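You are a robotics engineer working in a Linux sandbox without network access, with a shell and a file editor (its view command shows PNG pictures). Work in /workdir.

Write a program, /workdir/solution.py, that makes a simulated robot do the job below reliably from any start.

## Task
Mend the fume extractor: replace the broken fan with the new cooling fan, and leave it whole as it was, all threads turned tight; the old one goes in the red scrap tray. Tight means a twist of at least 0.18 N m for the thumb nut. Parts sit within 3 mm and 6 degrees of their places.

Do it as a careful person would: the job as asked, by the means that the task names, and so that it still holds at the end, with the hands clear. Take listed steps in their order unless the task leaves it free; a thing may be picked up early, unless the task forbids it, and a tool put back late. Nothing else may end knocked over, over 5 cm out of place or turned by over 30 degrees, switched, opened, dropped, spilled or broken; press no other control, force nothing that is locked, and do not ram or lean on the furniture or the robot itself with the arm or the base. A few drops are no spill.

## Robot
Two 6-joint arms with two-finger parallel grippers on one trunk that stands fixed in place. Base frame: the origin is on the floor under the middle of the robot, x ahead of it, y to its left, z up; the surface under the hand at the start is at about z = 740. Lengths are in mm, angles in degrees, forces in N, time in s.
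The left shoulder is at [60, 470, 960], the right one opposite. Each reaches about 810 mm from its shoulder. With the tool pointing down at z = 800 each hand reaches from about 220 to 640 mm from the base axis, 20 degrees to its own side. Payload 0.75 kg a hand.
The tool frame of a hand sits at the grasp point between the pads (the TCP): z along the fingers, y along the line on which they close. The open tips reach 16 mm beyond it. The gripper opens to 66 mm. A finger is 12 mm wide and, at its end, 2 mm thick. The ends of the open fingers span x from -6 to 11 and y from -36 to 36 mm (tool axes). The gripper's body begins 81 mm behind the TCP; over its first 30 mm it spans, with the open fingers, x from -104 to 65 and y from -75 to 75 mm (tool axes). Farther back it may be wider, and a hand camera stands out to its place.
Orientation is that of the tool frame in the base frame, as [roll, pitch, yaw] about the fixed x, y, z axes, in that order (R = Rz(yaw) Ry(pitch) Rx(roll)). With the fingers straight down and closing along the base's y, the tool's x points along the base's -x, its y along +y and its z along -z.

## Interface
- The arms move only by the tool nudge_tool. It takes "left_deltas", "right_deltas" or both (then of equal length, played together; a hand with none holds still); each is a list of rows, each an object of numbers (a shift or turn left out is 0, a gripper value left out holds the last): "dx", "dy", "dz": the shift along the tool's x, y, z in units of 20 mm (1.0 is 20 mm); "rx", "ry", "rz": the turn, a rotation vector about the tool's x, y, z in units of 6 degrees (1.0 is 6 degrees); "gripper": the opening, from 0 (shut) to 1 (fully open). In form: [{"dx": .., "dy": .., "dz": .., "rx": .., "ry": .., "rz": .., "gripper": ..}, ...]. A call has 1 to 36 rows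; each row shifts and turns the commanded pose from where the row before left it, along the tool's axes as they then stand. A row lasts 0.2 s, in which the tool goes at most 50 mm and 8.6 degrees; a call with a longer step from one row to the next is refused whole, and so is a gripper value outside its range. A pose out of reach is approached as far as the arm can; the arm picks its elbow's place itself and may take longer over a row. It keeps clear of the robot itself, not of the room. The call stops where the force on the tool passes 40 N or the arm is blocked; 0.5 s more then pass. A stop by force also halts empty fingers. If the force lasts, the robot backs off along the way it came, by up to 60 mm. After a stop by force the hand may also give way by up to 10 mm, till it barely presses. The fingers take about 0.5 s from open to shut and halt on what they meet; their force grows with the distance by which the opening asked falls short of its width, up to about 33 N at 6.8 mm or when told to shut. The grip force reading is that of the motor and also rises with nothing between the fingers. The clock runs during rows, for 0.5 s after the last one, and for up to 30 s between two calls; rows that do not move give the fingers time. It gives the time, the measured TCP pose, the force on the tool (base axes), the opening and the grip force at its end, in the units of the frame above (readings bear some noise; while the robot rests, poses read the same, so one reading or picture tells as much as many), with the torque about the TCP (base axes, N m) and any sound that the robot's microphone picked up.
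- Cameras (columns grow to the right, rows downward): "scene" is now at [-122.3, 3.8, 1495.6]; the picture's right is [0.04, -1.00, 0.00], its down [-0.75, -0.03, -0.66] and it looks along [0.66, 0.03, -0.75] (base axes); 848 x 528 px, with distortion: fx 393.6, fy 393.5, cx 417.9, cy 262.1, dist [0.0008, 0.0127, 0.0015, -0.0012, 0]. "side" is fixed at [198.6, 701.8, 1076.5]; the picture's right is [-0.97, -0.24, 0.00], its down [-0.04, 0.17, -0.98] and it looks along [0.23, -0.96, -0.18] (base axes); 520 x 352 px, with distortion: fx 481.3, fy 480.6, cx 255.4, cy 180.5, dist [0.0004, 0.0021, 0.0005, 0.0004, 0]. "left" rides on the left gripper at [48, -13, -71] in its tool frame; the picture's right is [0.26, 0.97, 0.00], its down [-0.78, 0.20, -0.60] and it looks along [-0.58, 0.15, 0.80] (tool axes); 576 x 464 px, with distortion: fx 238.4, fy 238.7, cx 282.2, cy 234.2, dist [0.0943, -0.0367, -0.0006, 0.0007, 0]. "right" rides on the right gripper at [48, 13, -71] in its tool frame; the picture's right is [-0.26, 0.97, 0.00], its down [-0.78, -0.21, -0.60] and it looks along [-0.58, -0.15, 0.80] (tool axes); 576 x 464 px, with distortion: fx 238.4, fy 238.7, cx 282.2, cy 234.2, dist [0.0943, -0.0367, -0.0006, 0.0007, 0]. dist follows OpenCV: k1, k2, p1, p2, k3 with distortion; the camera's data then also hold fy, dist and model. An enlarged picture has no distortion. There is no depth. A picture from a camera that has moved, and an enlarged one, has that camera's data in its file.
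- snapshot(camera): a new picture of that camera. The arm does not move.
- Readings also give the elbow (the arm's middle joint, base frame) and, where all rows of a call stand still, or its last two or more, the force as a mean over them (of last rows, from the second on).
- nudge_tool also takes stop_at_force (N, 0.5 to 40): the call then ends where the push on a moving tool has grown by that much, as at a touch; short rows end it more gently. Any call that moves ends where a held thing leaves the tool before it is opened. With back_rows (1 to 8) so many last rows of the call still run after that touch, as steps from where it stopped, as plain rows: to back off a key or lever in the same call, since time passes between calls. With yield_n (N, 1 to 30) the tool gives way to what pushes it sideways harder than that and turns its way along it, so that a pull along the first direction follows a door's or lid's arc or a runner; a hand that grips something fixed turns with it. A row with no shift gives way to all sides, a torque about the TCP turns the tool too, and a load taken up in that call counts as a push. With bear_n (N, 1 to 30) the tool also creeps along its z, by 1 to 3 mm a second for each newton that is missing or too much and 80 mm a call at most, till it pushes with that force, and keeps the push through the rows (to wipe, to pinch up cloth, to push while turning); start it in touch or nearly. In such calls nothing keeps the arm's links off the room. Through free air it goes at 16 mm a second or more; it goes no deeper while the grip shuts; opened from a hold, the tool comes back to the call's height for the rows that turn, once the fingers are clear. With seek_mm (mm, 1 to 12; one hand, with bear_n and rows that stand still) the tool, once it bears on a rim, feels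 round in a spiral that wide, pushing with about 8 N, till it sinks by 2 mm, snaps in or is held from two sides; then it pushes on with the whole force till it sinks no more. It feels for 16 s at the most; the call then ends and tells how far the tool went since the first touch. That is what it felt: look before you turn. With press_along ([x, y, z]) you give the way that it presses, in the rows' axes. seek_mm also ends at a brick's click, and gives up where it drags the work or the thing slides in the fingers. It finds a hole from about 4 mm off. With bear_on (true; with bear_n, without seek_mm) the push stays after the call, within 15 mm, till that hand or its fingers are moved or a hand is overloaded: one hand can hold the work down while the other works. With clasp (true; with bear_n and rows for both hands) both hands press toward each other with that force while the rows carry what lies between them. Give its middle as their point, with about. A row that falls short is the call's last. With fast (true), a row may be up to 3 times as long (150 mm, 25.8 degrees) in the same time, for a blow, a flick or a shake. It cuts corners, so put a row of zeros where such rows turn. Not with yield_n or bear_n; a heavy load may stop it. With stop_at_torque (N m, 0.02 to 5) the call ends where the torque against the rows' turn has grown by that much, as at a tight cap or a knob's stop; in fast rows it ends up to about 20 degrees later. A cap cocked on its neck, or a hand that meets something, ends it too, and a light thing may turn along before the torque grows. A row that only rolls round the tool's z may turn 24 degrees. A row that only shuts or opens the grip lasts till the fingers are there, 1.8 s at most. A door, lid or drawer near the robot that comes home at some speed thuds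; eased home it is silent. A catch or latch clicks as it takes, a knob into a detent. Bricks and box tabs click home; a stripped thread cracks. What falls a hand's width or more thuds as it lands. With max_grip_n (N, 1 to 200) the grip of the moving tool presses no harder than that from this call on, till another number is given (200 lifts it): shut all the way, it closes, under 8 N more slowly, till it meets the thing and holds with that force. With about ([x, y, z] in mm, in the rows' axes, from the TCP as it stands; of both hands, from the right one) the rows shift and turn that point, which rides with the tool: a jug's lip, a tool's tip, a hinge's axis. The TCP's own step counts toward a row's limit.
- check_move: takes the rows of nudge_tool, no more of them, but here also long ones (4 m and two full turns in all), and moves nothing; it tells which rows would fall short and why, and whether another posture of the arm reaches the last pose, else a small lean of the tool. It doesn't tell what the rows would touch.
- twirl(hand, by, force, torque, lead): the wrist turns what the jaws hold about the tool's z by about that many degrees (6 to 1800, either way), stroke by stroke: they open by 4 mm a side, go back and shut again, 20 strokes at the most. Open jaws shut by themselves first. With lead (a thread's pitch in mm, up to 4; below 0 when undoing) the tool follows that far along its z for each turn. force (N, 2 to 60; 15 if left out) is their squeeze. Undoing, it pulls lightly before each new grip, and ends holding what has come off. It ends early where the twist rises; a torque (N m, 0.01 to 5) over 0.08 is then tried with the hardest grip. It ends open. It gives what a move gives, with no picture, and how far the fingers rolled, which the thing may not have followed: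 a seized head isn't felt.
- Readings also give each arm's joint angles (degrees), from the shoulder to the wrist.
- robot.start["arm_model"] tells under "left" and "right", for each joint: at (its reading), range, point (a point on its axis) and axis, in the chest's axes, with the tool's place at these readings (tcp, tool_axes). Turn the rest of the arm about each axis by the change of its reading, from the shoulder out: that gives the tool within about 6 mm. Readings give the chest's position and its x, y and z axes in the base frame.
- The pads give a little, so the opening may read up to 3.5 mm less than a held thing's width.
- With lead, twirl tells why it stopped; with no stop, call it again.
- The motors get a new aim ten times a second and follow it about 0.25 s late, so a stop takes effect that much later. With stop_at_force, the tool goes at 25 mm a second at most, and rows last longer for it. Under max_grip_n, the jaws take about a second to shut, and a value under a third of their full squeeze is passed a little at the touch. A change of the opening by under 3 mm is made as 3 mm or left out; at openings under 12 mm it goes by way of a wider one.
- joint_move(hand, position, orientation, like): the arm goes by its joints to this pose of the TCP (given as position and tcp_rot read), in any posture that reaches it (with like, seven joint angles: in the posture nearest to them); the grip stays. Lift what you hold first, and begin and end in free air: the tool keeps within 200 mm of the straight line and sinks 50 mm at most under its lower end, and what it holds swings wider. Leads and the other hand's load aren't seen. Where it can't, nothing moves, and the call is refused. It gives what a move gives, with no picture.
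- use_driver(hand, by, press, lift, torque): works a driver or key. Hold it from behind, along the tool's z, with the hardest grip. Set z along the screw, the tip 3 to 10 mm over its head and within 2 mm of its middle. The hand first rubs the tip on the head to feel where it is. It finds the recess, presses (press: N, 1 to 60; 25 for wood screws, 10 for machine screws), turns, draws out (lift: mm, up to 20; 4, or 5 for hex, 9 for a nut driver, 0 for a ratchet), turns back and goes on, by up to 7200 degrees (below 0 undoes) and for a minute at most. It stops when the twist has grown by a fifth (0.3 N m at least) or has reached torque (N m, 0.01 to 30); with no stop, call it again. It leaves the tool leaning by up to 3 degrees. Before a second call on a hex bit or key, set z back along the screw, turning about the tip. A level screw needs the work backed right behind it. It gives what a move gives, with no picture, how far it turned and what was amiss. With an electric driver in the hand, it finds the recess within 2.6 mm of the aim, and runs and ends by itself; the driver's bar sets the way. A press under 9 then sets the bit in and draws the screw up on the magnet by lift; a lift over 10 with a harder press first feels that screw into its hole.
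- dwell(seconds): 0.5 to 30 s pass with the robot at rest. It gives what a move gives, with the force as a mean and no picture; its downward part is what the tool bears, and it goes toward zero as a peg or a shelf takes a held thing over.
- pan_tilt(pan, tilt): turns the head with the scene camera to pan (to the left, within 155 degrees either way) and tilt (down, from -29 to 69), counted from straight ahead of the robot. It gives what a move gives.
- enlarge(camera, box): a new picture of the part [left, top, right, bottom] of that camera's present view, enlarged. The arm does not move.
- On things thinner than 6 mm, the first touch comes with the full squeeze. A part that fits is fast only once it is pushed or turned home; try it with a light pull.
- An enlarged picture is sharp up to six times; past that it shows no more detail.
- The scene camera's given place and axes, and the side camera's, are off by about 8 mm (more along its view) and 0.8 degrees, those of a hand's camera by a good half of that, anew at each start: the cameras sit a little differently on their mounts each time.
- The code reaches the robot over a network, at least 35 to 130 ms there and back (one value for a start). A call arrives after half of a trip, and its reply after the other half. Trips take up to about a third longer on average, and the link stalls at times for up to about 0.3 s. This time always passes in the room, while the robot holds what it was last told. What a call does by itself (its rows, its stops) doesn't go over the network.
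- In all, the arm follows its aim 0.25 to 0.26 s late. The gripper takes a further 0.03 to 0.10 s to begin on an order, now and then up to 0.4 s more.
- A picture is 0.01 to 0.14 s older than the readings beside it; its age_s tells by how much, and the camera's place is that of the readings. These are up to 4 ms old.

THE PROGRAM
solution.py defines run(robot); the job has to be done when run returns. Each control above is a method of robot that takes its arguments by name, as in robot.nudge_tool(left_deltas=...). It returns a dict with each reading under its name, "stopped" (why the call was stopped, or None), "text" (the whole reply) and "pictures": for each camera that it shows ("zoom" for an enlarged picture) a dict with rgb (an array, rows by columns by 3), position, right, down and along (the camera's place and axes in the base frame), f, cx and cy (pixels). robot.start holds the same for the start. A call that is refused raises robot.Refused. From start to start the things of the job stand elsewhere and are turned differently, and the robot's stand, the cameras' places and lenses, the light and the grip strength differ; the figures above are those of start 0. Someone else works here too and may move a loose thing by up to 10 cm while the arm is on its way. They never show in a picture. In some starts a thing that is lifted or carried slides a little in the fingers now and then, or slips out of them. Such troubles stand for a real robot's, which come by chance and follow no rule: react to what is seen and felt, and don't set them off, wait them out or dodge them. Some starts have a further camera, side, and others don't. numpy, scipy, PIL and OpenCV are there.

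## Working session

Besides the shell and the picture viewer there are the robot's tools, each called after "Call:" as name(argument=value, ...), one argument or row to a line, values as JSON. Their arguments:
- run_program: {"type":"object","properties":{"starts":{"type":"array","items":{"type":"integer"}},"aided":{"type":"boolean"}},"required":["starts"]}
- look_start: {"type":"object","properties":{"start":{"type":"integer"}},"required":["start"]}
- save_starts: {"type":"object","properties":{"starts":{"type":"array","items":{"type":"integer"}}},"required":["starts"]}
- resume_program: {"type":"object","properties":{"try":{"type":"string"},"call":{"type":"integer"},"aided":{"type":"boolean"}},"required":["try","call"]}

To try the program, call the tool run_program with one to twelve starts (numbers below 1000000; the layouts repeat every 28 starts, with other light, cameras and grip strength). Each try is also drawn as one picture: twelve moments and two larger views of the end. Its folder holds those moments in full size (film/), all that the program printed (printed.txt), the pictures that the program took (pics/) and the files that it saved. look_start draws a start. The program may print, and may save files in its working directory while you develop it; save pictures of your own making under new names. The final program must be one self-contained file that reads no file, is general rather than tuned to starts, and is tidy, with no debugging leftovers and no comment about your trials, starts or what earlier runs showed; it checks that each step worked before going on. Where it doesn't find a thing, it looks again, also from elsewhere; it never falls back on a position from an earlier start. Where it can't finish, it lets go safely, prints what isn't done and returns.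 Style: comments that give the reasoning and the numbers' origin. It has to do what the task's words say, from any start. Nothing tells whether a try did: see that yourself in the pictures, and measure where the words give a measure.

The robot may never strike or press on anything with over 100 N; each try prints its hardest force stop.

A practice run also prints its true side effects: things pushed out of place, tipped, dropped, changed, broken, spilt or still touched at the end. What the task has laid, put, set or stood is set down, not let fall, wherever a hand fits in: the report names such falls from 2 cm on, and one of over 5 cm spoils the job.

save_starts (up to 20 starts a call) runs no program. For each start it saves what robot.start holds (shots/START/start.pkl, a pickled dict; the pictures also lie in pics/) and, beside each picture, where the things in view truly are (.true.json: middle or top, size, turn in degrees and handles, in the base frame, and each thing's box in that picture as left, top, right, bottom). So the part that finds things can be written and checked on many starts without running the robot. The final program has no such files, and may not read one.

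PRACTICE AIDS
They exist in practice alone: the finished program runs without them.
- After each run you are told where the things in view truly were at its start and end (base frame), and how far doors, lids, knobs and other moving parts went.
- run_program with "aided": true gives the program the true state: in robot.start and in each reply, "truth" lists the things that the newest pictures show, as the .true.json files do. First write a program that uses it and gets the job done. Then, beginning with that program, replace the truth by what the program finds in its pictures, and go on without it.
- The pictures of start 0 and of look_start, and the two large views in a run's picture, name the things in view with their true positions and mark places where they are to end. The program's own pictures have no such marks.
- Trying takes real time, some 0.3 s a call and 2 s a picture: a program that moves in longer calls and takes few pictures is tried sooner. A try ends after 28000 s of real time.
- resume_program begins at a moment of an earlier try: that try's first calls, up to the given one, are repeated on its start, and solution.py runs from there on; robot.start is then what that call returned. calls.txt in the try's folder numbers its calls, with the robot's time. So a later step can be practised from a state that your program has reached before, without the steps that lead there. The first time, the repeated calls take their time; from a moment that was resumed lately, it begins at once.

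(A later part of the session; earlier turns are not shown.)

```bash
cd /workdir/dev; cat p6_bench.py
```

```text
# ----------------------------------------------------------------------------------------------
# What stands where
# ----------------------------------------------------------------------------------------------

# Colours as bounds on three logarithms, each against the grey board in the same picture:
# brightness, red over green, and green over blue.
BLUES = ((-9, -9, -9), (0.3, -0.06, -0.1))
REDS = ((-9, 0.5, -0.3), (9, 9, 0.3))
ORANGES = ((-9, 0.35, 0.25), (9, 9, 9))
YELLOWS = ((-9, 0.0, 0.28), (9, 0.35, 9))
BLACKS = ((-9, -0.12, -0.1), (-0.4, 0.12, 0.1))
GREYS = ((-0.8, -0.15, -0.15), (0.2, 0.15, 0.15))  # the bare board, shadows included
GOOD_FIT = 0.55  # the share of edges that match is over 0.7 for a true fit, and under 0.45 by chance


class Thing:
    """A rigid thing. It lies loose, sits on another one, or is held: `local` is its pose on its host."""

    def __init__(self, name, shape, colour, period, plain=None, tumbled=None, level=DECK_Z):
        self.name, self.own, self.plain, self.tumbled, self.colour = name, shape, plain or shape, tumbled, colour
        self.seat = shift(z=level)  # where the cover, or a layer of it, belongs on the extractor
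        self.period = period  # it looks the same when turned by so many degrees (0: by any)
        self.half, self.height = shape.tops[:, :2].max(0), shape.tops[:, 2].max()
        self.host, self.local, self.parts = None, None, []
        self.doubt = np.zeros(6)  # how far (three mm, three degrees) it may be from there
        self.missed = 0  # how many times in a row it wasn't seen there
        self.fallen = False  # since it slipped out of a hand, it may lie anyhow and on anything
        self.tip = 0  # about how it then lies: face up, on its side (90) or face down (180)
        self.fumbled = 0  # how many times a hand failed to move it since

    def pose(self):
        return self.local if self.host is None else self.host.pose() @ self.local

    def put(self, host, local):
        if isinstance(self.host, Thing):
            self.host.parts.remove(self)
        if isinstance(host, Thing):
            host.parts.append(self)
        self.host, self.local = host, local

    def root(self):
        return self.host.root() if isinstance(self.host, Thing) else self

    def shape(self, plain=False, without=None):
        """With all that sits on it. The plain one has no repeating edges that a rough fit could mix up."""
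        shape = self.fallen and self.tumbled or (self.plain if plain else self.own)
        for part in self.parts:
            if part is not without:
                shape = shape.joined(part.shape(plain), part.local)
        return shape

    def middle(self):
        return apply(self.pose(), self.height / 2 * UP)

    def top(self):
        """The height of its highest point."""
        tops = self.shape().tops
        return apply(self.pose(), np.vstack([tops, tops * [1, 1, 0]]))[:, 2].max()

    def tipped(self, angle):
        """Its pose on level ground when tipped by so much about y, with its middle over the origin."""
        middle = np.abs(turn("y", angle)[2, [0, 2]]) @ [self.half[0], self.height / 2]
        return shift(z=middle) @ turn("y", angle) @ shift(z=-self.height / 2)

    def turns(self, pose):
        """All the poses that look like this one."""
        return np.array([pose @ turn("z", a) for a in range(0, 360, self.period or 30)])


def find_board(view):
    """The board is the 640 x 300 mm patch that isn't green, with green mat around it."""
    cell = 6.0
    x, y = np.meshgrid(np.arange(100, 1000, cell), np.arange(-700, 700, cell))
    points = np.stack([x, y, np.full(x.shape, BOARD_Z)], -1)
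    green = np.clip(view.tones(points) @ [-5, 10, -5] - 1, 0, 1) * view.inside(view.project(points))
    u, v = np.meshgrid(*[np.arange(-66, 67) * cell] * 2)
    found = []
    for yaw in range(-180, 0, 3):
        out = (np.abs(apply(turn("z", -yaw), np.stack([u, v, 0 * u], -1))[..., :2]) - BOARD_HALF).max(-1)
        band, edge, inner = (out > 3) & (out < 21), (out < -3) & (out > -21), out < -3
        pattern = band / band.sum() - edge / edge.sum() - inner / inner.sum()
        scores = cv2.filter2D(green, -1, pattern, borderType=cv2.BORDER_CONSTANT)
        found.append((scores.max(), yaw, points.reshape(-1, 3)[np.argmax(scores)].tolist()))
    _, yaw, middle = max(found)
    return fit_shape(view, BOARD, upright(middle, yaw), [25, 25, 15, 1.5, 1.5, 4], (20, 10, 5, 3))


class Bench:
    """The robot's hands and cameras, and what they have shown of the things."""

    def __init__(self, robot):
        self.link = Link(robot)
        self.left, self.right = self.hands = Hand(self.link, "left"), Hand(self.link, "right")
        self.base = Thing("extractor", BASE, BLUES, 180)
        self.stack = Thing("cover", STACK, BLUES, 180, PLAIN_STACK)
        self.layers = [Thing("grille", make_grille(), BLUES, 180, make_grille(False), level=DECK_Z + 37),
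                       Thing("filter", make_filter(), BLACKS, 180, level=DECK_Z + 24),
                       Thing("shroud", make_shroud(), ORANGES, 180)]  # these count only while the cover is apart
        self.nuts = {side: Thing("thumb nut", NUT, YELLOWS, 0, tumbled=TUMBLED_NUT) for side in SIDES}
        self.new_fan = Thing("new fan", WHITE_FAN, BLACKS, 90, tumbled=TUMBLED_FAN)
        self.old_fan = Thing("broken fan", ANY_FAN, BLACKS, 90, tumbled=TUMBLED_FAN)
        self.kept_fan = Thing("sound fan", WHITE_FAN, BLACKS, 90)
        self.tray = Thing("scrap tray", TRAY, REDS, 180)
        self.things = [self.base, self.tray, self.stack, self.new_fan, self.old_fan, self.kept_fan,
                       *self.nuts.values(), *self.layers]
        self.stack.put(self.base, self.stack.seat)
        for side, nut in self.nuts.items():
            nut.put(self.base, nut_seat(side))
        self.board = None  # its pose
        self.overview = None  # the scene camera's whole picture, with its corrected pose
        self.clutter = np.zeros((0, 3))  # points where something lies that isn't known yet

    def roots(self, without=()):
        """The things whose place is known and that don't sit on another one."""
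        return [t for t in self.things if t.local is not None and t.root() is t and t not in without]

    def load(self, hand):
        return next((thing for thing in self.things if thing.host is hand), None)

    def has_loose_load(self, hand):
        """The fingers grip only the lowest of the cover's layers; the others slide off at a tilt of 20 degrees."""
        load = self.load(hand)
        return load is self.stack or load in self.layers and bool(load.parts)

    def cover(self):
        """Its pieces from the top down. With all layers back on the studs it is one piece again."""
        if all(layer.root() is self.base for layer in self.layers):
            for layer in self.layers:
                layer.put(None, None)
            self.stack.put(self.base, self.stack.seat)
        if self.stack.local is not None:
            return [self.stack]
        return self.layers[1:] if self.layers[0].host is self.layers[1] else self.layers

    def is_another(self, thing, pose):
        """Whether a nut or fan seen here would be one of its like whose place is known."""
        middle = apply(pose, thing.height / 2 * UP)
        return any(norm(t.middle() - middle) < 0.9 * thing.height for t in self.things
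                   if t is not thing and t.period == thing.period != 180 and t.local is not None)

    def other(self, hand):
        return self.right if hand is self.left else self.left

    def inset(self, points):
        """How far inside the board's outline the points lie."""
        return (BOARD_HALF - np.abs(apply(inv(self.board), points)[..., :2])).min(-1)

    def board_points(self, margin, cell):
        x, y = np.meshgrid(*(np.arange(-half - margin, half + margin + 1, cell) for half in BOARD_HALF))
        return apply(self.board, np.stack([x, y, 0 * x], -1))

    def masked(self, view, own_hiders, *subjects):
        """Let the view know of all that may hide the subjects."""
        view.hiders = own_hiders + [(t.shape().grown(2), inv(view.pose) @ t.pose()) for t in self.roots(subjects)]
        return view

    def lay(self, thing, pose, doubt):
        """Note where a loose thing lies. It lies flat on the board, unless it hangs over the edge."""
        flat = self.inset(pose[:3, 3]) > min(30, thing.half.min() + 5) and not thing.fallen
        thing.put(None, levelled(pose, BOARD_Z) if flat else pose)
        thing.doubt = np.array([doubt, doubt, 0, 0, 0, doubt] if flat else [doubt, doubt, 3, 6, 6, doubt], float)

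    # -- the scene camera

    def level_scene(self):
        """The board is level and of known height, which corrects the scene camera's given pose."""
        for pan, tilt in ((0, 48), (-15, 55), (15, 40)):
            self.link.call("pan_tilt", pan=pan, tilt=tilt)
            self.overview = self.link.picture("scene")
            fit = find_board(self.overview)
            if fit.share > GOOD_FIT:
                self.board = fit.pose
                fit = fit_shape(self.scene_view(self.board_points(30, 20)), BOARD, fit.pose, [25, 25, 15, 1.5, 1.5, 4], (5, 3, 2))
                self.board = levelled(fit.pose, BOARD_Z)
                self.overview.pose = self.board @ inv(fit.pose) @ self.overview.pose
                return
        raise Trouble("the parts board was not found")

    def scene_view(self, points):
        """An enlarged picture that holds these points."""
        view = self.link.picture("scene", self.overview.box(points, 4))
        view.pose = self.overview.pose
        return view

    def against_board(self, view, points):
        """Brightness, red over green and green over blue at the points, against the board's grey."""
        spots = self.board_points(-15, 15).reshape(-1, 3)
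        spots = spots[view.shows(spots)]
        grey = np.median(view.tones(spots), 0) if len(spots) else np.zeros(3)
        return (view.tones(points) - grey) @ np.transpose([LIGHT, (1, -1, 0), (0, 1, -1)])

    def coloured(self, view, points, bounds):
        colours = self.against_board(view, points)
        return np.all((colours > bounds[0]) & (colours < bounds[1]), -1)

    def hub_light(self, view, pose):
        """Against the board, a sound fan's white hub is about 0.45 lighter, and the burnt-out one's brown as much darker."""
        return np.median(self.against_board(view, apply(pose, [(5 * x, 5 * y, 18.25) for x, y in SQUARE]))[:, 0])

    def patches(self, view, thing):
        """The middles of up to six patches of the thing's colour on and around the board, the likeliest first."""
        cell = 4.0
        points = self.board_points(100, cell) + 0.7 * thing.shape().tops[:, 2].max() * UP
        mask = self.coloured(view, points, thing.colour) & view.shows(points.reshape(-1, 3)).reshape(points.shape[:2])
        # The heat is high at a patch of the thing's size with little of that colour around it.
        steps = np.arange(-2.4, 2.4, cell / thing.half.max())
        radius = np.hypot(*np.meshgrid(steps, steps))
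        disc, ring = radius < 1.2, np.abs(radius - 2) < 0.3
        heat = cv2.filter2D(mask.astype(np.float32), -1, disc / disc.sum() - 1.5 * ring / ring.sum())
        middles = []
        while len(middles) < 6 and heat.max() > 0.05:
            middles.append(points.reshape(-1, 3)[np.argmax(heat)])
            heat[np.linalg.norm(points - middles[-1], axis=-1) < 1.5 * thing.half.max()] = 0
        return middles

    def search(self, view, thing):
        """The best fit of the thing, lying face up, at the patches of its colour."""
        plain, full, fits = thing.shape(True), thing.shape(), [Fit(None)]
        for middle in self.patches(view, thing):
            if max(fit.share for fit in fits) > 0.8:
                break
            if thing.local is not None and norm(middle - thing.middle()) > 120 + thing.half.max():  # it may be moved by 100 mm
                continue
            tries = [slide_shape(view, plain, upright((*middle[:2], BOARD_Z), yaw), 0.4 * thing.half.max() + 5)
                     for yaw in range(0, thing.period or 1, 10)]
            for guess, _ in sorted(tries, key=lambda found: -found[1])[:3]:
                guess = self.dropped(view, guess)
                fit = sight(view, plain, full, guess, 10, self.freedom(thing, guess), tries=2)
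                lies = tilt_of(fit.pose) < 22 and abs(fit.pose[2, 3] - BOARD_Z + 3) < 9 and not self.is_another(thing, fit.pose)
                if lies and (thing.period != 90 or (self.hub_light(view, fit.pose) > -0.15) == (thing.own is WHITE_FAN)):
                    fits.append(fit)
        return max(fits, key=lambda fit: fit.share)

    def dropped(self, view, pose):
        """The level pose on the board that lies on the same line of sight."""
        middle = view.on_level(view.project(pose[:3, 3]), BOARD_Z)[0]
        return upright(middle, yaw_of(pose))

    def freedom(self, thing, pose):
        """How far a fit may move a thing that lies about here."""
        flat = self.inset(pose[:3, 3]) > 35
        return [15, 15, *((2, 1, 1) if flat else (5, 8, 8)), 10 if thing.period else 0]

    def loose(self):
        return [t for t in self.things if t.host is None and not t.fallen
                and (t.local is not None or t in (self.base, self.tray, self.new_fan))]

    def survey(self, view, things):
        """Find these loose things anew; gives those that this view doesn't show."""
        own_hiders, missing = list(view.hiders), []
        for thing in things:
            fit = Fit(None) if thing.local is None else sight(
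                self.masked(view, own_hiders, thing), thing.shape(True), thing.shape(), thing.local, 12,
                self.freedom(thing, thing.local))
            if fit.share > GOOD_FIT:
                self.lay(thing, fit.pose, 1.5)
            else:
                missing.append(thing)
        for thing in list(missing):
            fit = self.search(self.masked(view, own_hiders, *missing), thing)
            if fit.share > GOOD_FIT:
                turns = thing.turns(fit.pose)
                same = 0 if thing.local is None else np.argmin([angle_of(inv(thing.local) @ T) for T in turns])
                self.lay(thing, turns[same], 1.5)
                missing.remove(thing)
        return missing

    # -- the hands' cameras

    def find_load(self, view, hand, load):
        """What is held may have slid between the pads, or swung about the line on which they close."""
        swings = [shift(*PAD) @ turn("y", angle) @ shift(*-PAD) @ load.local for angle in (12, -12, 24, -24, 36, -36)]
        slides = [load.local @ shift(z=-down) for down in np.arange(8, load.shape().tops[:, 2].max() - 4, 8)]
        fit = Fit(None)
        for k, guess in enumerate([load.local] + slides + swings):
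            if fit.share < 0.65:
                found = sight(view, load.shape(True), load.shape(), hand.pose() @ guess, 6, [3, 3, 3, 4, 4, 4 if load.period else 0])
                fit = found if found.share > fit.share + 0.1 * bool(k) else fit
        load.missed = 0 if fit.share > GOOD_FIT else load.missed + 1
        if load.missed:
            raise Trouble(f"the {load.name} doesn't sit in the hand as it did")
        load.local = inv(hand.pose()) @ fit.pose
        if load is self.stack:
            self.check_layers(hand)

    def check_layers(self, hand):
        """Where the cover has slid down in the fingers, they have kept only the layers that their tips are beside."""
        base = self.stack.local @ inv(self.stack.seat)  # the frame of the layers' seats, in the hand
        tips = apply(inv(base), TIP * UP)[2]
        kept = [layer for layer in self.layers if layer.seat[2, 3] + layer.height > tips + 1] or self.layers[:1]
        if kept != self.layers:
            self.drop(self.stack)
            host, local = hand, base
            for layer in kept[::-1]:
                layer.put(host, local @ layer.seat)
                layer.fallen, host, local = False, layer, inv(layer.seat)
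            raise Trouble("the cover has come apart in the hand")

    def look(self, hand, thing=None, without=None, within=18.0, clear=False):
        """Take a picture, and learn from it how the hand holds its load and how it stands to the thing.

        clear: ask for a good view of it, since from afar a few edges may fit at a wrong tilt."""
        view, load = hand.view(), self.load(hand)
        fingers = view.hiders
        if load is not None:
            self.find_load(view, hand, load)
        if thing is not None and thing is not load:
            expected, within = thing.pose(), within + 12 * min(thing.missed, 2)  # it may be the arm that is out
            spread = [10, 10, 10, 6, 6, 6 if thing.period else 0] if thing.period or thing.fallen else [10, 10, 5, 1, 1, 0]
            fit = sight(self.masked(view, fingers, thing), thing.shape(True), thing.shape(False, without), expected, within + 10, spread)
            off = twist(inv(expected) @ fit.pose)
            poor = fit.share < 0.7 or fit.count < 150 if clear else fit.share < GOOD_FIT
            if poor or norm(off[:3]) > within or abs(np.degrees(off[5])) > 12:
                thing.missed += 1
                raise Trouble(f"the {thing.name} is not where it was")
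            hand.doubt[6:, 6:] += np.eye(3) * 10 ** 2 * bool(thing.missed)
            thing.missed = 0
            # A large thing that is mostly hidden tells its height and tilt less well than the arm's readings do.
            glimpse = np.array([0, 0, 10, 5, 5, 0]) * (thing.period == 180 and fit.count < 80)
            self.lay(thing, hand.fix(view, expected, thing.doubt + glimpse, fit), 0.4)
        return view

    def measure(self, view, part, spread, reach=5):
        """Fit one part of the extractor by itself, and note how it sits there."""
        rest = part.host.shape(without=part)
        hiders = view.hiders
        view.hiders = hiders + [(rest.grown(-0.5), inv(view.pose) @ part.host.pose())]
        fit = sight(view, part.shape(True), part.shape(), part.pose(), reach, spread)
        view.hiders = hiders
        part.missed = 0 if fit.share > GOOD_FIT else part.missed + 1
        if part.missed:
            raise Trouble(f"the {part.name} is not where it should be")
        part.local = inv(part.host.pose()) @ fit.pose

    # -- what has fallen

    def fallen(self):
        return [thing for thing in self.things if thing.fallen]

    def drop(self, thing):
        """Note that the thing may now lie anyhow, somewhere about here. The cover's layers are apart then."""
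        pose, pieces = thing.pose(), self.layers if thing is self.stack else [thing, *thing.parts]
        thing.put(None, None)
        for piece in pieces:
            # Sunk into the board till it is seen, it only keeps other things from being laid there.
            piece.put(None, levelled(pose, BOARD_Z - piece.height - 5))
            piece.fallen, piece.tip, piece.missed, piece.fumbled = True, 0, 0, 0

    def see_clutter(self, view):
        """Note where the board should show but doesn't. Strips under 18 mm wide are fringes of known things, or its label."""
        points = self.board_points(-16, 6)
        odd = self.masked(view, []).shows(points.reshape(-1, 3)).reshape(points.shape[:2]) & ~self.coloured(view, points, GREYS)
        self.clutter = points[cv2.morphologyEx(odd.astype(np.uint8), cv2.MORPH_OPEN, np.ones((3, 3)), borderValue=0) > 0]

    def unlike(self, view, thing):
        """Let the view pass over the known things of the same colour."""
        view.hiders = view.hiders + [(t.own.grown(3), inv(view.pose) @ t.pose()) for t in self.things
                                     if t.colour is thing.colour and t.local is not None and not t.fallen]
        return view

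    def recognise(self, view, thing, point):
        """The pose of a fallen thing near the line of sight through this point, or None."""
        plain, full, size = thing.shape(True), thing.shape(), thing.half.max()
        # Coarser steps do for smaller things. A fan's frame, the filter and the grille are alike on both faces.
        step, most = {0: (30, 180), 90: (15, 90), 180: (7.5, 90)}[thing.period]
        ways = [turn("ZYZ", [yaw, tip, spin]) @ shift(z=-thing.height / 2)
                for tip in np.arange(0, most + 1, min(2 * step, 30))
                for yaw in np.arange(0, 360 if tip % 180 else thing.period or 1, step)
                for spin in {0, thing.period / 2 if tip % 180 else 0}]
        seats = []
        if thing in self.layers:  # edge on, any straight line would pass for one; and none stands on its end
            ways = [way for way in ways if unit(view.pose[:3, 3] - point) @ way[:3, 2] > 0.4 and abs(way[2, 0]) < 0.75]
            seats = [self.base.pose() @ thing.seat]

        def guesses():
            yield from seats
            tries = [slide_shape(view, plain, shift(*view.on_level(view.project(point), BOARD_Z + z)[0]) @ way, size + 5)
                     for z in (12, 40, 68, 96, 120) for way in ways]
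            yield from (guess for guess, _ in sorted(tries, key=lambda found: -found[1])[:24])
        best, pose = 0.65, None
        for guess in guesses():
            fit = sight(view, plain, full, guess, 10, [15, 15, 15, 15, 15, 15 if thing.period else 0], tries=2)
            # With so much freedom a few edges always fit, so those out of sight count as missing, up to a large number.
            eye = apply(inv(fit.pose), view.pose[:3, 3])
            edges = np.sum(~full.hides(eye, full.edges_from(eye)[:, :3], -0.35))
            share = min(fit.share, fit.count / (0.6 * len(full.edges) if seats else max(edges, 50)))
            height = apply(fit.pose, thing.height / 2 * UP)[2] - BOARD_Z
            if share > best and -12 < height < 150 and not self.is_another(thing, fit.pose):
                best, pose = share, fit.pose
            if seats and best > 0.85:
                break
        return None if pose is None else self.facing(view, thing, pose)

    def facing(self, view, thing, pose):
        """The pose with the right face on top; None if the view is too nearly edge on to tell."""
        slant = unit(view.pose[:3, 3] - apply(pose, thing.height / 2 * UP)) @ pose[:3, 2]
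        if thing.period == 0 and abs(slant) > 0.7 and self.shows_boss(view, pose, NUT_H * (slant > 0)) == (slant > 0):
            pose = sight(view, thing.tumbled, thing.tumbled, pose @ turned_over(NUT_H), 5, [8, 8, 15, 20, 20, 0]).pose
        if thing is self.new_fan:
            pose = pose if slant > 0 else pose @ turned_over(FAN_H)
            hub, corners = (np.median(view.tones(apply(pose, [(a * x, b * y, z) for x, y in SQUARE])) @ LIGHT)
                            for a, b, z in ((4, 4, 19), (22.5, 14, FAN_H)))
            pose = pose if hub > corners + 0.4 else pose @ turned_over(FAN_H)  # from below, the hub is as dark as the frame
        return pose if abs(slant) > 0.18 else None

    def shows_boss(self, view, pose, z):
        """Along a nut's axis both faces have one outline, but a dark ring round the boss dips by 0.15 or more."""
        angles, radii = np.meshgrid(np.radians(np.arange(0, 360, 15)), np.arange(4.8, 10, 0.25))
        light = view.tones(apply(pose, np.stack([radii * np.cos(angles), radii * np.sin(angles), 0 * radii + z], -1))) @ LIGHT
        beside = np.minimum(np.maximum.accumulate(light), np.maximum.accumulate(light[::-1])[::-1])
        return np.median((beside - light).max(0)) > 0.07

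    def spot(self, hand, place, things):
        """Look for these fallen things with the hand's camera, first near this place; gives those that it shows."""
        with contextlib.suppress(Trouble):  # the extractor corrects the arm's readings, if it is in sight
            self.look(hand, self.base, clear=True)
        seen = []
        for thing in things:
            size, patches = thing.half.max(), self.patches(self.unlike(hand.view(), thing), thing)
            points = sorted(patches, key=lambda patch: norm(patch - place))[:2]
            for point in points + [place] * all(norm(point - place) > size for point in points):
                corners = point + (size + 35) * np.array(list(itertools.product(SIDES, repeat=3)))
                pose = self.recognise(hand.close_view(corners), thing, point)
                if pose is not None:
                    self.note_fallen(thing, pose)
                    seen.append(thing)
                    break
        return seen

    def note_fallen(self, thing, pose):
        """Of the poses that look alike, note the one that `Thing.tipped` would give."""
        thing.tip = 90 * round(np.degrees(np.arccos(np.clip(pose[2, 2], -1, 1))) / 90)
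        downhill = np.degrees(np.arctan2(-pose[2, 1], -pose[2, 0]))
        self.lay(thing, pose @ turn("z", downhill - wrap(downhill, thing.period or 1)), 3)
```

```bash
cd /workdir/dev; ls ../runs | tail -5; ls ../runs/066* | head -30; cat f.sh l.sh; cat x3.txt; cat h.py
```

```text
066_start270
066_start271
066_start272
066_start273
066_start274
../runs/066_start265:
calls.txt
ck1.pk
ck10.pk
ck11.pk
ck12.pk
ck13.pk
ck2.pk
ck3.pk
ck4.pk
ck5.pk
ck6.pk
ck7.pk
ck8.pk
ck9.pk
film
film.png
log.txt
pics
printed.txt
r0146.pkl
r0147.pkl
r0148.pkl
r0152.pkl
r0216.pkl
r0242.pkl
r0292.pkl
r0293.pkl
r0294.pkl
r0298.pkl
#!/bin/bash
# f.sh run from to [keep-regex of T things]
grep -v "fit \|err \|^ \|^Trace\|^$\|\]   [lr] " /workdir/runs/$1/log.txt | awk -F'[][ ]' -v a=$2 -v b=$3 '/^\[/{p=($2>=a && $2<=b)} p' | grep -v "lift \|release\|stand_back\|survey\|Traceback\|retrieve\|set_down\|grasp\|^During" | python3 -c "
import sys,re
keep='${4:-nut}'
for l in sys.stdin:
    l=re.sub(' +',' ',l.rstrip().replace('array','').replace('<run_path>.',''))
    if ' T ' in l:
        h,t=l.split(' T '); t=[w for w in t.split() if re.match(keep,w)]
        if not t: continue
        l=h+' T '+' '.join(t)
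    l=re.sub(r'(\d)\.\d*',r'\1',l) if 'choose' in l else l
    if 'RECO' in l: l=re.sub(r'\[\(.*?\)(.*)',lambda m:m.group(0).split(')')[0]+')',l)
    print(l[:170])
"
#!/bin/bash
# l.sh run from to [drop-regex]
awk -F'[][ ]' -v a=$2 -v b=$3 '/^\[/{p=($2>=a && $2<=b)} p' /workdir/runs/$1/log.txt | grep -v "^ \|^Trace\|^$\|^During" | grep -v "${4:-zzzz}" | sed 's/  */ /g; s/array//g; s/<run_path>.//' | cut -c1-${W:-150}
def run(robot):
    g=np.random.default_rng(int(abs(robot.start['left_position'][0])*10+abs(robot.start['right_position'][1])*1000+np.asarray(robot.start['pictures']['scene']['rgb']).sum()%1000))
    for k,n in ((2,35),(3,35),(4,45),(6,35),(7,55),(8,60),(9,45),(10,45)):
        if g.random()<(0.3 if k in (4,8) else 0.5): SAB[k]=int(g.integers(2,n))
    print(SAB); run_steps(robot)


# ---- development harness
import pickle, json, os, traceback, sys
np.set_printoptions(precision=1, suppress=True, linewidth=220)
def tw(T): v=twist(T); v[3:]=np.degrees(v[3:]); return v
CALLS=[0]; TRUTH={}; LOG=open('log.txt','w'); NOW=[0]; NV=[0]
def log(*a): print('[%d %.0f]'%(CALLS[0],NOW[0]),*a,file=LOG,flush=True)
_call=Link.call
def _counted(self,name,**a):
    CALLS[0]+=1
    r=_call(self,name,**a); NOW[0]=self.state['time_s']
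    for t in r.get('truth',[]):
        if 'centre' in t and 'yaw' in t and not any(w in t['name'] for w in ('leaflet','cloth')): TRUTH.setdefault(CALLS[0],[]).append((t['name'].split()[-1] if 'broken' not in t['name'] else 'broken',[int(c) for c in t['centre']],t['yaw'],t['tilt']))
    if name=='nudge_tool':
        h='left' if 'left_deltas' in a else 'right'; rows=a[h+'_deltas']
        extra=[l for l in r['text'].split('\n') if l and not l.startswith(('left','right','chest','head','time','stops so far'))]; extra=[e.replace('; the commanded pose is now the measured one','') for e in extra]
        log(' ',h[0],len(rows),[round(x['gripper']*66) for x in rows if 'gripper' in x] or '',np.array(r[h+'_position']),'F',np.array(r[h+'_wrist_force']),'Tz',r[h+'_torque'][2],'gap',r[h+'_finger_gap'],'grip %.0f'%r[h+'_finger_force'] if r[h+'_finger_force']>3 else '','q6 %.1f'%r[h+'_joint angles'][-1] if abs(r[h+'_torque'][2])>0.12 else '',extra or '')
        if extra and not any(w in str(extra) for w in ('torque grew','first touch','stopped in row')): print('!',CALLS[0],str(extra)[:80])
    return r
Link.call=_counted
_sight=sight
def sight(view,plain,full,guess,reach,spread,**k):
    f=_sight(view,plain,full,guess,reach,spread,**k); fr=sys._getframe(1)
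    t=fr.f_locals.get('part') or (fr.f_locals.get('load') if fr.f_locals.get('load') is not None and reach==6 else fr.f_locals.get('thing'))
    if fr.f_code.co_name=='watch_cover': t=fr.f_locals['piece' if reach==8 else 'base']
    if fr.f_code.co_name=='recognise': RECO.append((f.count,round(f.share,2),int(np.degrees(np.arccos(np.clip(f.pose[2,2],-1,1)))),int(f.pose[2,3]))); return f
    log('   fit',fr.f_code.co_name,getattr(t,'name',''),'%.2f'%f.share,f.count,tw(inv(guess)@f.pose))
    if f.share<0.7 and fr.f_code.co_name!='search' or KEEP:
        NV[0]+=1
        pickle.dump(dict(pic=dict(rgb=view.rgb,f=view.f[0],fy=view.f[1],cx=view.c[0],cy=view.c[1],dist=view.dist,position=view.pose[:3,3],right=view.pose[:3,0],down=view.pose[:3,1],along=view.pose[:3,2]),hiders=[(s.blocks,p) for s,p in view.hiders],full=full.__dict__,plain=plain.__dict__,guess=guess,pose=f.pose,reach=reach,spread=spread),open('v%04d_%d.pkl'%(CALLS[0],NV[0]),'wb'))
    return f
KEEP=False; RECO=[]
def _wrap(cls,name,after=None):
    f=getattr(cls,name)
    def g(self,*a,**k):
        if after is None: log(name,*[x.name for x in a if hasattr(x,'name')])
        r=f(self,*a,**k)
        if after: after(self,a,r)
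        return r
    setattr(cls,name,g)
for n in ('grasp','release','set_down','land','slide','survey','tighten','spin_on','lift','stand_back','retrieve','put_on_studs'): _wrap(Job,n)
_wrap(Hand,'fix',lambda h,a,r:log('   err',h.name,np.degrees(h.error[:6]),h.error[6:]))
_wrap(Hand,'find_fingers',lambda h,a,r:log('   fingers',r,tw(h.mount)))
_wrap(Job,'nut_lift',lambda j,a,r:log('   LIFT %.1f'%r,(inv(nut_seat(a[1]))@j.bench.nuts[a[1]].local)[:2,3]))
_wrap(Planner,'choose',lambda p,a,r:log('   choose',a[0].name,r and (r[0].name,'lean %.0f'%np.degrees(np.arcsin(-r[1][2,0])),[np.r_[P[:3,3],yaw_of(P)] for P in r[2]])))
_wrap(Planner,'working_pose',lambda p,a,r:log('   working',r is not None and np.r_[r[:2,3],yaw_of(r)]))
_wrap(Hand,'seek')
_wrap(Bench,'find_load',lambda b,a,r:log('   load',tw(inv(DOWN)@a[2].local)[:3]*[-1,1,-1],'tilt %.0f'%tilt_of(a[2].local)))
SEEN={}
def _obs(b,a,r):
    if CALLS[0] in TRUTH:
        new=[t for t in TRUTH[CALLS[0]] if t[0] not in ('board',) and t not in SEEN.get(t[0],[])]
        for n in set(t[0] for t in new): SEEN[n]=[t for t in TRUTH[CALLS[0]] if t[0]==n]
        if new: log('   T',' '.join('%s%s/%g/%g'%(t[0],str(t[1]).replace(' ',''),t[2],t[3]) for t in new))
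_wrap(Bench,'look',_obs); _wrap(Job,'watch_cover',lambda j,a,r:(log('   rel',tw(inv(j.bench.base.pose()@a[0].seat)@a[0].pose())),_obs(j,a,r)))
def _reco(b,a,r):
    view,t,pt=a; NV[0]+=1; _obs(b,a,r); log('   RECO',t.name,pt,r is not None and np.r_[apply(r,t.height/2*UP),yaw_of(r),np.degrees(np.arccos(np.clip(r[2,2],-1,1)))],sorted(RECO)[::-1][:9:4]); RECO.clear()
    pickle.dump(dict(pic=dict(rgb=view.rgb,f=view.f[0],fy=view.f[1],cx=view.c[0],cy=view.c[1],dist=view.dist,position=view.pose[:3,3],right=view.pose[:3,0],down=view.pose[:3,1],along=view.pose[:3,2]),hiders=[(s.blocks,p) for s,p in view.hiders],full=t.shape().__dict__,name=t.name,point=pt,pose=shift(*pt) if r is None else r),open('r%04d.pkl'%CALLS[0],'wb'))
_rec=Bench.recognise; _wrap(Bench,"recognise",_reco)
# saboteur: lets go of a carried thing in mid-move
SAB={}; STEP=[0]; JOB=[None]; _play=Hand.play
def _sab(self,path,opening=None,**o):
    b=JOB[0].bench if JOB[0] else None; t=b and b.load(self); k=STEP[0]
    if SAB.get(k) and t is not None and t is not b.base and not any(np.isscalar(e) for e in path) and sys._getframe(2).f_code.co_name!='comes_off':
        if SAB[k]>len(path): SAB[k]-=len(path)
        else:
            n=SAB.pop(k); log('SABOTAGE',t.name,sys._getframe(2).f_code.co_name); print('[sab %s %d]'%(t.name,CALLS[0]),end=' ')
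            if n>2: _play(self,path[:n-2])
            plan=[];aim=self.aim
            for e in path[max(n-2,0):n+2]: plan+=self.rows(aim,e); aim=e
            rows=[r for r,_ in plan]; rows[min(1,len(rows)-1)]['gripper']=min(1,(self.gap()+9)/66); rows+=[{'dx':0.0}]*4+[{'gripper':(self.gap()-8)/66}]
            self.link.call('nudge_tool',**{self.name+'_deltas':rows[:36]}); self.rebase(); raise Trouble('sabotage')
    return _play(self,path,opening,**o)
Hand.play=_sab
def state(job): return ' '.join('%s%s'%(t.name.split()[0],np.r_[t.pose()[:3,3],yaw_of(t.pose())].round().astype(int)) for t in job.bench.things if t.local is not None)
def save(job,k):
    b=job.bench; b.link.call('dwell',seconds=0.5); idx=lambda h:None if h is None else ('h',b.hands.index(h)) if isinstance(h,Hand) else ('t',b.things.index(h))
    o=b.overview
    pickle.dump(dict(k=k,calls=CALLS[0],pictures={n:dict(p,rgb=np.asarray(p['rgb'])//255) for n,p in START[0]['pictures'].items() if n in ('left','right')},start={n:v for n,v in START[0].items() if n!='pictures'},hands=[{n:v for n,v in h.__dict__.items() if n not in('link','chain','camera')} for h in b.hands],things=[(idx(t.host),t.local,t.doubt) for t in b.things],board=b.board,overview=o.__dict__,job={n:v for n,v in job.__dict__.items() if n not in('bench','plan')}),open('ck%d.pk'%k,'wb'))
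START=[None]
def load_job(robot,path):
    d=pickle.load(open('/workdir/runs/'+path,'rb')); 
    class R: start=dict(d['start'],pictures=d.get('pictures') or pickle.load(open('/workdir/shots/%s/start.pkl'%path.split('/')[0].split('start')[1],'rb'))['pictures'])
    START[0]=R.start; job=Job(R); b=job.bench; b.link.robot=robot; b.link.state=robot.start; CALLS[0]=d['calls']
    for h,v in zip(b.hands,d['hands']): h.__dict__.update(v)
    for t,(i,local,doubt) in zip(b.things,d['things']): t.put(None if i is None else (b.hands if i[0]=='h' else b.things)[i[1]],local); t.doubt=doubt
    b.board=d['board']; b.overview=View.__new__(View); b.overview.__dict__.update(d['overview']); job.__dict__.update(d['job'])
    return job,d['k']
def run_steps(robot,path=None,last=99,pre=None):
    if path: job,first=load_job(robot,path)
    else: job,first=Job(robot),0; START[0]=robot.start
    PRE=[pre] if pre else []
    for k,(name,step) in list(enumerate(job.steps()))[first:last]:
        log('STEP',k,name); STEP[0]=k; JOB[0]=job
        def logged():
            try:
                if PRE: PRE.pop()(job); raise Trouble('pre')
                return step()
            except Exception: log(traceback.format_exc()); print('(%d)'%CALLS[0],end=' '); raise
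        rec=Job.recover
        def lrec():
            try: return rec(job)
            except Exception: log(traceback.format_exc()); print('(%d)'%CALLS[0],end=' '); raise
        job.recover=lrec
        try: job.attempt(logged); del job.recover
        except Exception as e:
            print('FAILED',k,name,CALLS[0],repr(e)); log(traceback.format_exc()); print(state(job))
            try: job.give_up()
            except Exception as e: print('give_up crashed',repr(e))
            return job
        save(job,k+1); log('DONE',state(job)); log('CK %d@%d'%(k+1,CALLS[0]))
    print('all done',CALLS[0]); return job
```

```bash
cd /workdir/dev; cat p7_plan.py
```

```text
# ----------------------------------------------------------------------------------------------
# Choosing hands, grips and places
# ----------------------------------------------------------------------------------------------

TRAVEL_Z = 900.0  # the nuts' tops are at 849, and a held part hangs up to 25 mm under the TCP
NUT_GRIP = shift(z=21) @ DOWN  # on the nut's axis, the fingertips 5 mm above what it stands on
SLACK = 13.0  # nearer to its full stretch than this, the arm is hard to steer


def grip_at(lean, x=0.0, z=13.0):
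    """The tool's pose on a flat-sided thing. A lean about the closing line adds 3 mm of reach a degree."""
    return shift(x, 0, z) @ DOWN @ turn("y", lean) @ shift(*-PAD)


LEANS = (0, 8, -8, 16, -16, 23, -23, 30, -30, 36, -36, 40, -40)  # at 40 the gripper's body is 12 mm above the board
# The whole extractor is held by its shroud, anywhere along it.
SLIDE_GRIPS = [turn("z", side) @ grip_at(lean, x, DECK_Z + 13)
               for lean in (0, 12, -12, 24, -24) for x in (0, -25, 25, -50, 50) for side in (0, 180)]


def strain(tool):
    """What a lean counts against a grip, on the scale of the planner's other scores."""
    return (tilt_of(tool) / 16) ** 2


def raised(tools):
    tools = np.array(tools)
    tools[..., 2, 3] = np.maximum(tools[..., 2, 3], TRAVEL_Z)
    return tools


class Stop:
    """A place where a thing is to be taken or left: the poses that will do, and what it sits on there."""

    def __init__(self, poses, host=None, costs=0.0, room=15.0):
        self.poses, self.host, self.costs, self.room = np.array(poses), host, costs, room


class Planner:
    def __init__(self, bench):
        self.bench = bench

    def opening(self, thing):
        """The fingers' gap around a thing: 5 mm or more a side, as far as the gripper opens."""
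        return {0: 38.0, 90: 62.0, 180: 66.0}[thing.period]

    def grips(self, thing, most=max(LEANS)):
        """From all its like sides, those that lean by so many degrees at most. On a low thing the fingers go deeper."""
        height = thing.half[0] if thing.tip == 90 else 13 if thing.height > NUT_H else 10
        return [inv(thing.tipped(thing.tip)) @ turn("z", side) @ grip_at(lean, z=height) for lean in LEANS if abs(lean) <= most
                for side in range(0, 360, 180 if thing.tip == 90 else thing.period or 30)]

    def obstacles(self, *without):
        return np.vstack([np.zeros((0, 3))] + [apply(t.pose(), t.shape().tops) for t in self.bench.roots(without)])

    def ease(self, hand, tools):
        """0 for poses of the tool that the hand comes down on with ease, less for others, minus infinity if it can't."""
        slack = np.minimum(hand.slack(tools), hand.slack(raised(tools)))
        bend, roll = hand.posture(tools)
        able = (slack > SLACK) & (np.abs(roll) < 160) & (bend > 30) & (bend < 105)  # a straight wrist would whirl
        able &= tools[..., 2, 2] < -np.cos(np.radians(max(LEANS) + 3))
        cramped = np.maximum(300 - tools[..., 0, 3], 0) / 40  # near the trunk
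        return np.where(able, -(np.maximum(40 - slack, 0) / 22) ** 2 - (roll / 220) ** 2 - cramped ** 2, -np.inf)

    def rate(self, hand, thing, grip, stop):
        """How well each pose of the stop suits this grip: by reach, and by room for fingers and gripper."""
        tools = stop.poses @ grip
        scores = self.ease(hand, tools) - stop.costs
        if stop.host is self.bench.base and thing.period:  # there, only the sides along the extractor are free
            scores[np.abs(tools[:, :3, 1] @ stop.host.pose()[:3, 1]) < 0.9] = -np.inf
        able = np.isfinite(scores)
        if able.any():
            others = self.obstacles(thing, stop.host)
            room = make_jaws(self.opening(thing)).clearance(tools[able], others)
            if stop.host is not None:
                others = np.vstack([others, apply(stop.host.pose(), stop.host.shape().tops)])
            above = np.minimum(GRIPPER.clearance(tools[able], others), GRIPPER.clearance(grip[None], thing.shape().tops))
            crowding = np.maximum(1 - room / stop.room, 0) ** 2 + np.maximum(1 - above / 15, 0) ** 2
            scores[able] -= np.where((room > 1) & (above > 4), 4 * crowding, np.inf)
        return scores

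    def choose(self, thing, grips, *stops, hands=None):
        """The best hand and grip for all these stops, with the thing's pose at each; None if there is none."""
        best, choice = -np.inf, None
        if any(len(stop.poses) == 0 for stop in stops):
            return None
        for hand in hands or self.bench.hands:
            for grip in grips:
                total, poses = -strain(stops[0].poses[0] @ grip), []
                for stop in stops:
                    if total > best:
                        scores = self.rate(hand, thing, grip, stop)
                        total += scores.max()
                        poses.append(stop.poses[np.argmax(scores)])
                if total > best:
                    best, choice = total, (hand, grip, poses)
        return choice

    def fetch(self, thing, grips, stop):
        """The same for taking the thing from where it is now to the stop."""
        return self.choose(thing, grips, Stop([thing.pose()], thing.host), stop)

    def can_take(self, thing):
        return self.choose(thing, self.grips(thing), Stop([thing.pose()])) is not None

    def in_tray(self):
        tray = self.bench.tray
        return Stop([tray.pose() @ shift(z=TRAY_FLOOR) @ turn("z", a) for a in range(0, 360, 15)], tray)

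    def on_pegs(self, side):
        return Stop(self.bench.new_fan.turns(self.bench.base.pose() @ fan_seat(side)), self.bench.base)

    def kept_free(self, thing):
        """The nuts come off first, but the cover has fewer spots to choose from, so they leave it its best one."""
        stack = self.bench.stack
        choice = thing.period == 0 and stack.host is self.bench.base and self.fetch(stack, self.grips(stack, 36), self.aside(stack))
        return [apply(choice[2][1], STACK.tops)] if choice else []

    def room(self, thing, poses, *more):
        """How far the thing would stay from all others at these poses; 0 where it wouldn't be on the board.

        Room is short when the cover has come apart, so a layer's ends may then overhang."""
        half = np.minimum(thing.half, 35) if thing in self.bench.layers else thing.half
        corners = np.array([[sx * half[0], sy * half[1], 0, 1] for sx, sy in SQUARE])
        on_board = self.bench.inset((corners @ poses.transpose(0, 2, 1))[..., :3]).min(1) > 8
        column, room = Shape(), np.zeros(len(poses))
        column.block(*thing.half, 3 if thing.period else NUT_R, -20, 120)
        room[on_board] = column.clearance(poses[on_board], np.vstack([self.obstacles(thing), self.bench.clutter, *more]))
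        return room

    def free_spots(self, thing, near):
        """The places on the board where the whole thing has room, the nearer to a point the better."""
        middles = self.bench.board_points(-10, 20).reshape(-1, 3)
        turned = [levelled(self.bench.board, 0)[:3, :3] @ turn("z", a)[:3, :3] for a in range(0, 360, 30)]
        poses = np.array([frame(rot, middle) for middle in middles for rot in turned])
        room = self.room(thing, poses, *self.kept_free(thing))
        costs = np.linalg.norm(poses[:, :2, 3] - near[:2], axis=1) / 100 + 3 * np.maximum(1 - room / 45, 0) ** 2
        return Stop(poses[room > 5] @ thing.tipped(thing.tip), costs=costs[room > 5], room=35)

    def aside(self, thing):
        """Where a thing may be left for now, face up or nearer to that. One grip turns it by 80 degrees at most.

        It is twice as wide as thick, so it stays on its side if let go within 22 degrees of that, and else drops on a face.
        The board hasn't room for three layers, so they are piled with the one on top that goes back first."""
        upper = [layer for layer in self.bench.layers if thing in self.bench.layers and layer.seat[2, 3] > thing.seat[2, 3]]
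        for pile in upper:
            if pile.host is None and not pile.fallen and all(part in upper for part in pile.parts):
                return Stop(thing.turns(levelled(pile.pose(), pile.top())), pile)
        spots = self.free_spots(thing, thing.pose()[:3, 3])
        ends = {0: [0], 90: [20, 35, 50], 180: [100, -100, 105, -105]}[thing.tip]
        return Stop(np.vstack([spots.poses @ inv(thing.tipped(thing.tip)) @ thing.tipped(end) for end in ends]),
                    costs=np.concatenate([spots.costs + abs(end) / 30 for end in ends]), room=spots.room)

    def relay(self, thing, grips, stop):
        """The first leg on the way to a stop that no single grip gets the thing to, by one or two free spots."""
        middle = (thing.pose()[:3, 3] + stop.poses[np.argmin(stop.costs), :3, 3]) / 2
        for _ in range(2):
            spots = self.free_spots(thing, middle)
            if len(spots.poses) == 0:
                break
            onward = np.full(len(spots.poses), -np.inf)
            for hand in self.bench.hands:
                for grip in grips:
                    score = self.rate(hand, thing, grip, stop).max() - strain(spots.poses[0] @ grip)
                    if np.isfinite(score):
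                        onward = np.maximum(onward, score + self.rate(hand, thing, grip, spots))
            stop, grips = Stop(spots.poses, costs=-onward, room=25), self.grips(thing)
            choice = self.fetch(thing, grips, stop)
            if choice is not None:
                return choice
        raise Trouble(f"no hand can bring the {thing.name} to its place")

    def drag_plan(self, thing):
        """Hand, the tool's pose with its shut tips on the thing, and the way to draw them.

        What leans is drawn downhill, a layer that stands on edge is tipped face up, and else it goes away from its neighbours."""
        pose, middle, others = thing.pose(), thing.middle(), self.obstacles(thing)
        offsets = (middle - others[others[:, 2] > middle[2]])[:, :2]
        way = np.r_[unit(np.sum(offsets / np.sum(offsets ** 2, 1, keepdims=True) ** 2, 0)), 0]
        if thing.period == 180 and tilt_of(pose) > 20:
            way = unit(pose[:3, 2] * [1, 1, 0]) * (1 if tilt_of(pose) < 78 else -1)
        way = way * (45 if thing.period == 180 else 20)
        rise = np.min(np.r_[thing.half, thing.height / 2] / np.maximum(np.abs(pose[2, :3]), 1e-3))
        tools = np.array([upright(middle + rise * UP, yaw) @ DOWN @ turn("y", lean) @ shift(-PAD[0], 0, -TIP)
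                          for yaw in range(0, 360, 15) for lean in LEANS])
        room = np.minimum(make_jaws(0).clearance(tools, others), GRIPPER.clearance(tools, others))
        costs = np.where(room > 0, [strain(tool) for tool in tools] - np.minimum(room, 10) / 3, np.inf)
        scores = np.array([self.ease(hand, tools) + self.ease(hand, shift(*way) @ tools) - costs for hand in self.bench.hands])
        if not np.isfinite(scores.max()):
            raise Trouble(f"no hand can get at the {thing.name}")
        k, best = np.unravel_index(np.argmax(scores), scores.shape)
        return self.bench.hands[k], tools[best], way

    def slide_plan(self, goal):
        """Hand, grip and the poses on the way for sliding the extractor to the goal; None if it can't be done."""
        base = self.bench.base
        way = np.array([between(base.pose(), goal, share) for share in np.linspace(0, 1, 7)])
        room = BASE.clearance(way, self.obstacles(base) * [1, 1, 0] + (BOARD_Z + 20) * UP)
        if room.min() < min(10, room[0] - 1, room[-1] - 1):
            return None
        best, choice = -np.inf, None
        for hand in self.bench.hands:
            for grip in SLIDE_GRIPS:
                total = -strain(grip) - (grip[0, 3] / 60) ** 2
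                if total + self.ease(hand, way @ grip).min() > best:
                    total += self.rate(hand, base, grip, Stop(way)).min()
                    if total > best:
                        best, choice = total, (hand, grip)
        return choice

    def fans_get_through(self, pose):
        """Whether the hands could change either fan if the extractor stood open here, give or take 5 degrees."""
        bench, base = self.bench, self.bench.base
        now, parts, base.parts = base.local, base.parts, []
        try:
            for side, yaw in SQUARE:
                base.local = pose @ turn("z", 5 * yaw)
                bench.old_fan.put(base, fan_seat(side))
                for fan, lean, stop in ((bench.old_fan, 36, self.in_tray()), (bench.new_fan, 23, self.on_pegs(side))):
                    if self.fetch(fan, self.grips(fan, lean), stop) is None:
                        self.relay(fan, self.grips(fan, lean), stop)
            return True
        except Trouble:
            return False
        finally:
            bench.old_fan.put(None, None)
            base.local, base.parts = now, parts

    def working_pose(self):
        """Where the extractor should stand for the repair, as near as may be to where it does.

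        A nut needs an upright tool, which only reaches 580 mm; the cover and the fans allow a lean."""
        bench, base = self.bench, self.bench.base
        now = base.pose()
        poses = np.array([now] + [upright((x, y, BOARD_Z), yaw_of(now) + a) for x in range(340, 500, 10)
                                  for y in range(-100, 181, 10) for a in range(-120, 121, 10)])

        def easiest(seat, grips, left_cost=0.0, right_cost=0.0):
            return np.max([self.ease(hand, poses @ seat @ turn("z", side) @ grip) - strain(grip) - cost
                           for hand, cost in zip(bench.hands, (left_cost, right_cost))
                           for grip in grips for side in (0, 180)], 0)
        # The tray and the new fan crowd the right side: the cover had best go to the left one, and
        # the right hand had best change the fan. A lean the other way would put its camera on a stud.
        scores = easiest(bench.stack.seat, [grip_at(lean) for lean in (0, 8, -8, 16, -16)], right_cost=3)
        for side in SIDES:
            scores += 1.5 * easiest(nut_seat(side), [NUT_GRIP])
            scores += 0.6 * easiest(fan_seat(side), [grip_at(lean) for lean in (0, 8, 16, 23)], left_cost=5)
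        corners = np.array([[90 * sx, 42 * sy, 0, 1] for sx, sy in SQUARE])
        overhang = np.maximum(-bench.inset((corners @ poses.transpose(0, 2, 1))[..., :3]).min(1), 0)
        turned = np.abs(wrap(np.degrees(np.arctan2(poses[:, 1, 0], poses[:, 0, 0])) - yaw_of(now)))
        scores[1:] -= (1.0 + np.linalg.norm(poses[:, :2, 3] - now[:2, 3], axis=1) / 100 + turned / 60 + overhang / 25)[1:]
        scores[bench.inset(poses[:, :3, 3]) < 35] = -np.inf
        ranked = [k for k in np.argsort(-scores) if np.isfinite(scores[k])]
        room = BASE.clearance(poses[ranked], self.obstacles(base) * [1, 1, 0] + (BOARD_Z + 20) * UP)
        scores[ranked] -= np.where(room > 10, np.maximum(1 - room / 40, 0) * 2, np.inf)
        blocking = []  # poses in which it stands in the fans' way
        for k in np.argsort(-scores)[:600]:
            if np.isfinite(scores[k]) and not any(near(poses[k], pose, 15, 15) for pose in blocking if k):
                if k == 0 or self.slide_plan(poses[k]):
                    if self.fans_get_through(poses[k]):
                        return poses[k]
                    blocking.append(poses[k])
        return blocking[0] if blocking else None
```

```bash
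cd /workdir/dev; cat ../runs/066_start271/printed.txt | head -40; ./f.sh 066_start271 265 345 'broken|old|fan' | head -60
```

```text
{2: 4, 3: 33, 6: 25, 7: 34, 8: 8, 9: 13, 10: 31}
[sab thumb nut 78] (81) Try 1 failed, since sabotage.
The thumb nut has slipped out of the hand.
[sab thumb nut 228] (231) Try 1 failed, since sabotage.
The thumb nut has slipped out of the hand.
[sab broken fan 275] ! 277 ['heard: thud']
(278) Try 1 failed, since sabotage.
The broken fan has slipped out of the hand.
[sab new fan 345] (347) Try 1 failed, since sabotage.
[sab cover 413] (415) Try 1 failed, since sabotage.
The cover has slipped out of the hand.
[sab thumb nut 649] ! 651 ['heard: thud']
(652) Try 1 failed, since sabotage.
The thumb nut has slipped out of the hand.
[sab thumb nut 819] (821) Try 1 failed, since sabotage.
The thumb nut has slipped out of the hand.
all done 1030
[266 544] DONE extractor[335 -39 748 70] scrap[ 355 -379 748 168] cover[ 454 -175 748 30] new[ 319 -245 748 31] broken[326 -63 788 70] sound[344 -15 788 70] thumb[ 440 -7
[266 544] CK 6@266
[266 544] STEP 6 put the broken fan in the scrap tray
[266 544] choose broken fan ('right', 'lean 0', [([326, -62, 788 , 70]), ([ 354, -379, 752 , 17])])
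[269 548] T fan[328,2,798]/-110/0 broken[311,-46,798]/-110/0
[275 556] load [ 1.9 -0.1 22.6] tilt 0
[275 556] T broken[310,-46,813]/-109/0
[275 556] SABOTAGE broken fan cross
Trouble: sabotage
[284 567] T broken[336,-387,775]/169/145
[284 567] RECO broken fan [ 372.7 -408.5 762. ] [ 360.3 -403.8 777.5 79. 34.7] [(130, 0.81, 34, 769)
[285 567] choose broken fan ('right', 'lean 30', [([ 359, -408, 770 , 79 ])])
[285 567] choose broken fan ('right', 'lean -36', [([ 359, -408, 770 , 79 ]), ([ 494, -374, 748 , -150 ])])
[294 593] load [-6.1 -0.2 20. ] tilt 36
[294 593] T broken[338,-388,842]/169/145
[303 608] T broken[475,-362,758]/-59/180
[303 608] RECO broken fan [ 500.7 -376.6 762. ] [ 499.9 -374. 762.5 30.7 0.7] [(153, 0.96, 0, 753)
[306 617] choose broken fan ('right', 'lean 0', [([ 499, -374 , 753, -149])])
[306 617] choose broken fan ('right', 'lean 0', [([ 499, -374 , 748 , -149]), ([ 354, -379, 752 , -162])])
[317 629] load [ 1.2 -0.1 20.6] tilt 0
[317 629] T broken[476,-362,773]/-59/180
[320 635] load [ 1.1 -0.1 20.6] tilt 1
[320 635] T broken[332,-364,817]/-72/180
[325 642] T broken[344,-363,762]/-70/180
[326 644] DONE extractor[335 -39 748 70] scrap[ 357 -379 748 169] cover[ 454 -175 748 30] new[ 319 -245 748 31] broken[ 358 -380 751 -161] sound[344 -15 788 70] thumb[ 44
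[326 644] CK 7@326
[326 644] choose new fan ('right', 'lean 0', [([ 319, -245 , 748 , 30]), ([326, -62, 788 , 70])])
[340 659] load [-1.8 -0.1 20.2] tilt 1
[340 659] T fan[311,-229,774]/122/0
[343 665] load [-1.6 -0.1 20. ] tilt 1
[343 665] T fan[323,-53,868]/160/0
[345 667] load [-1.7 -0.1 20.1] tilt 1
[345 667] T fan[309,-48,828]/160/0
[345 667] SABOTAGE new fan fit_fan
```

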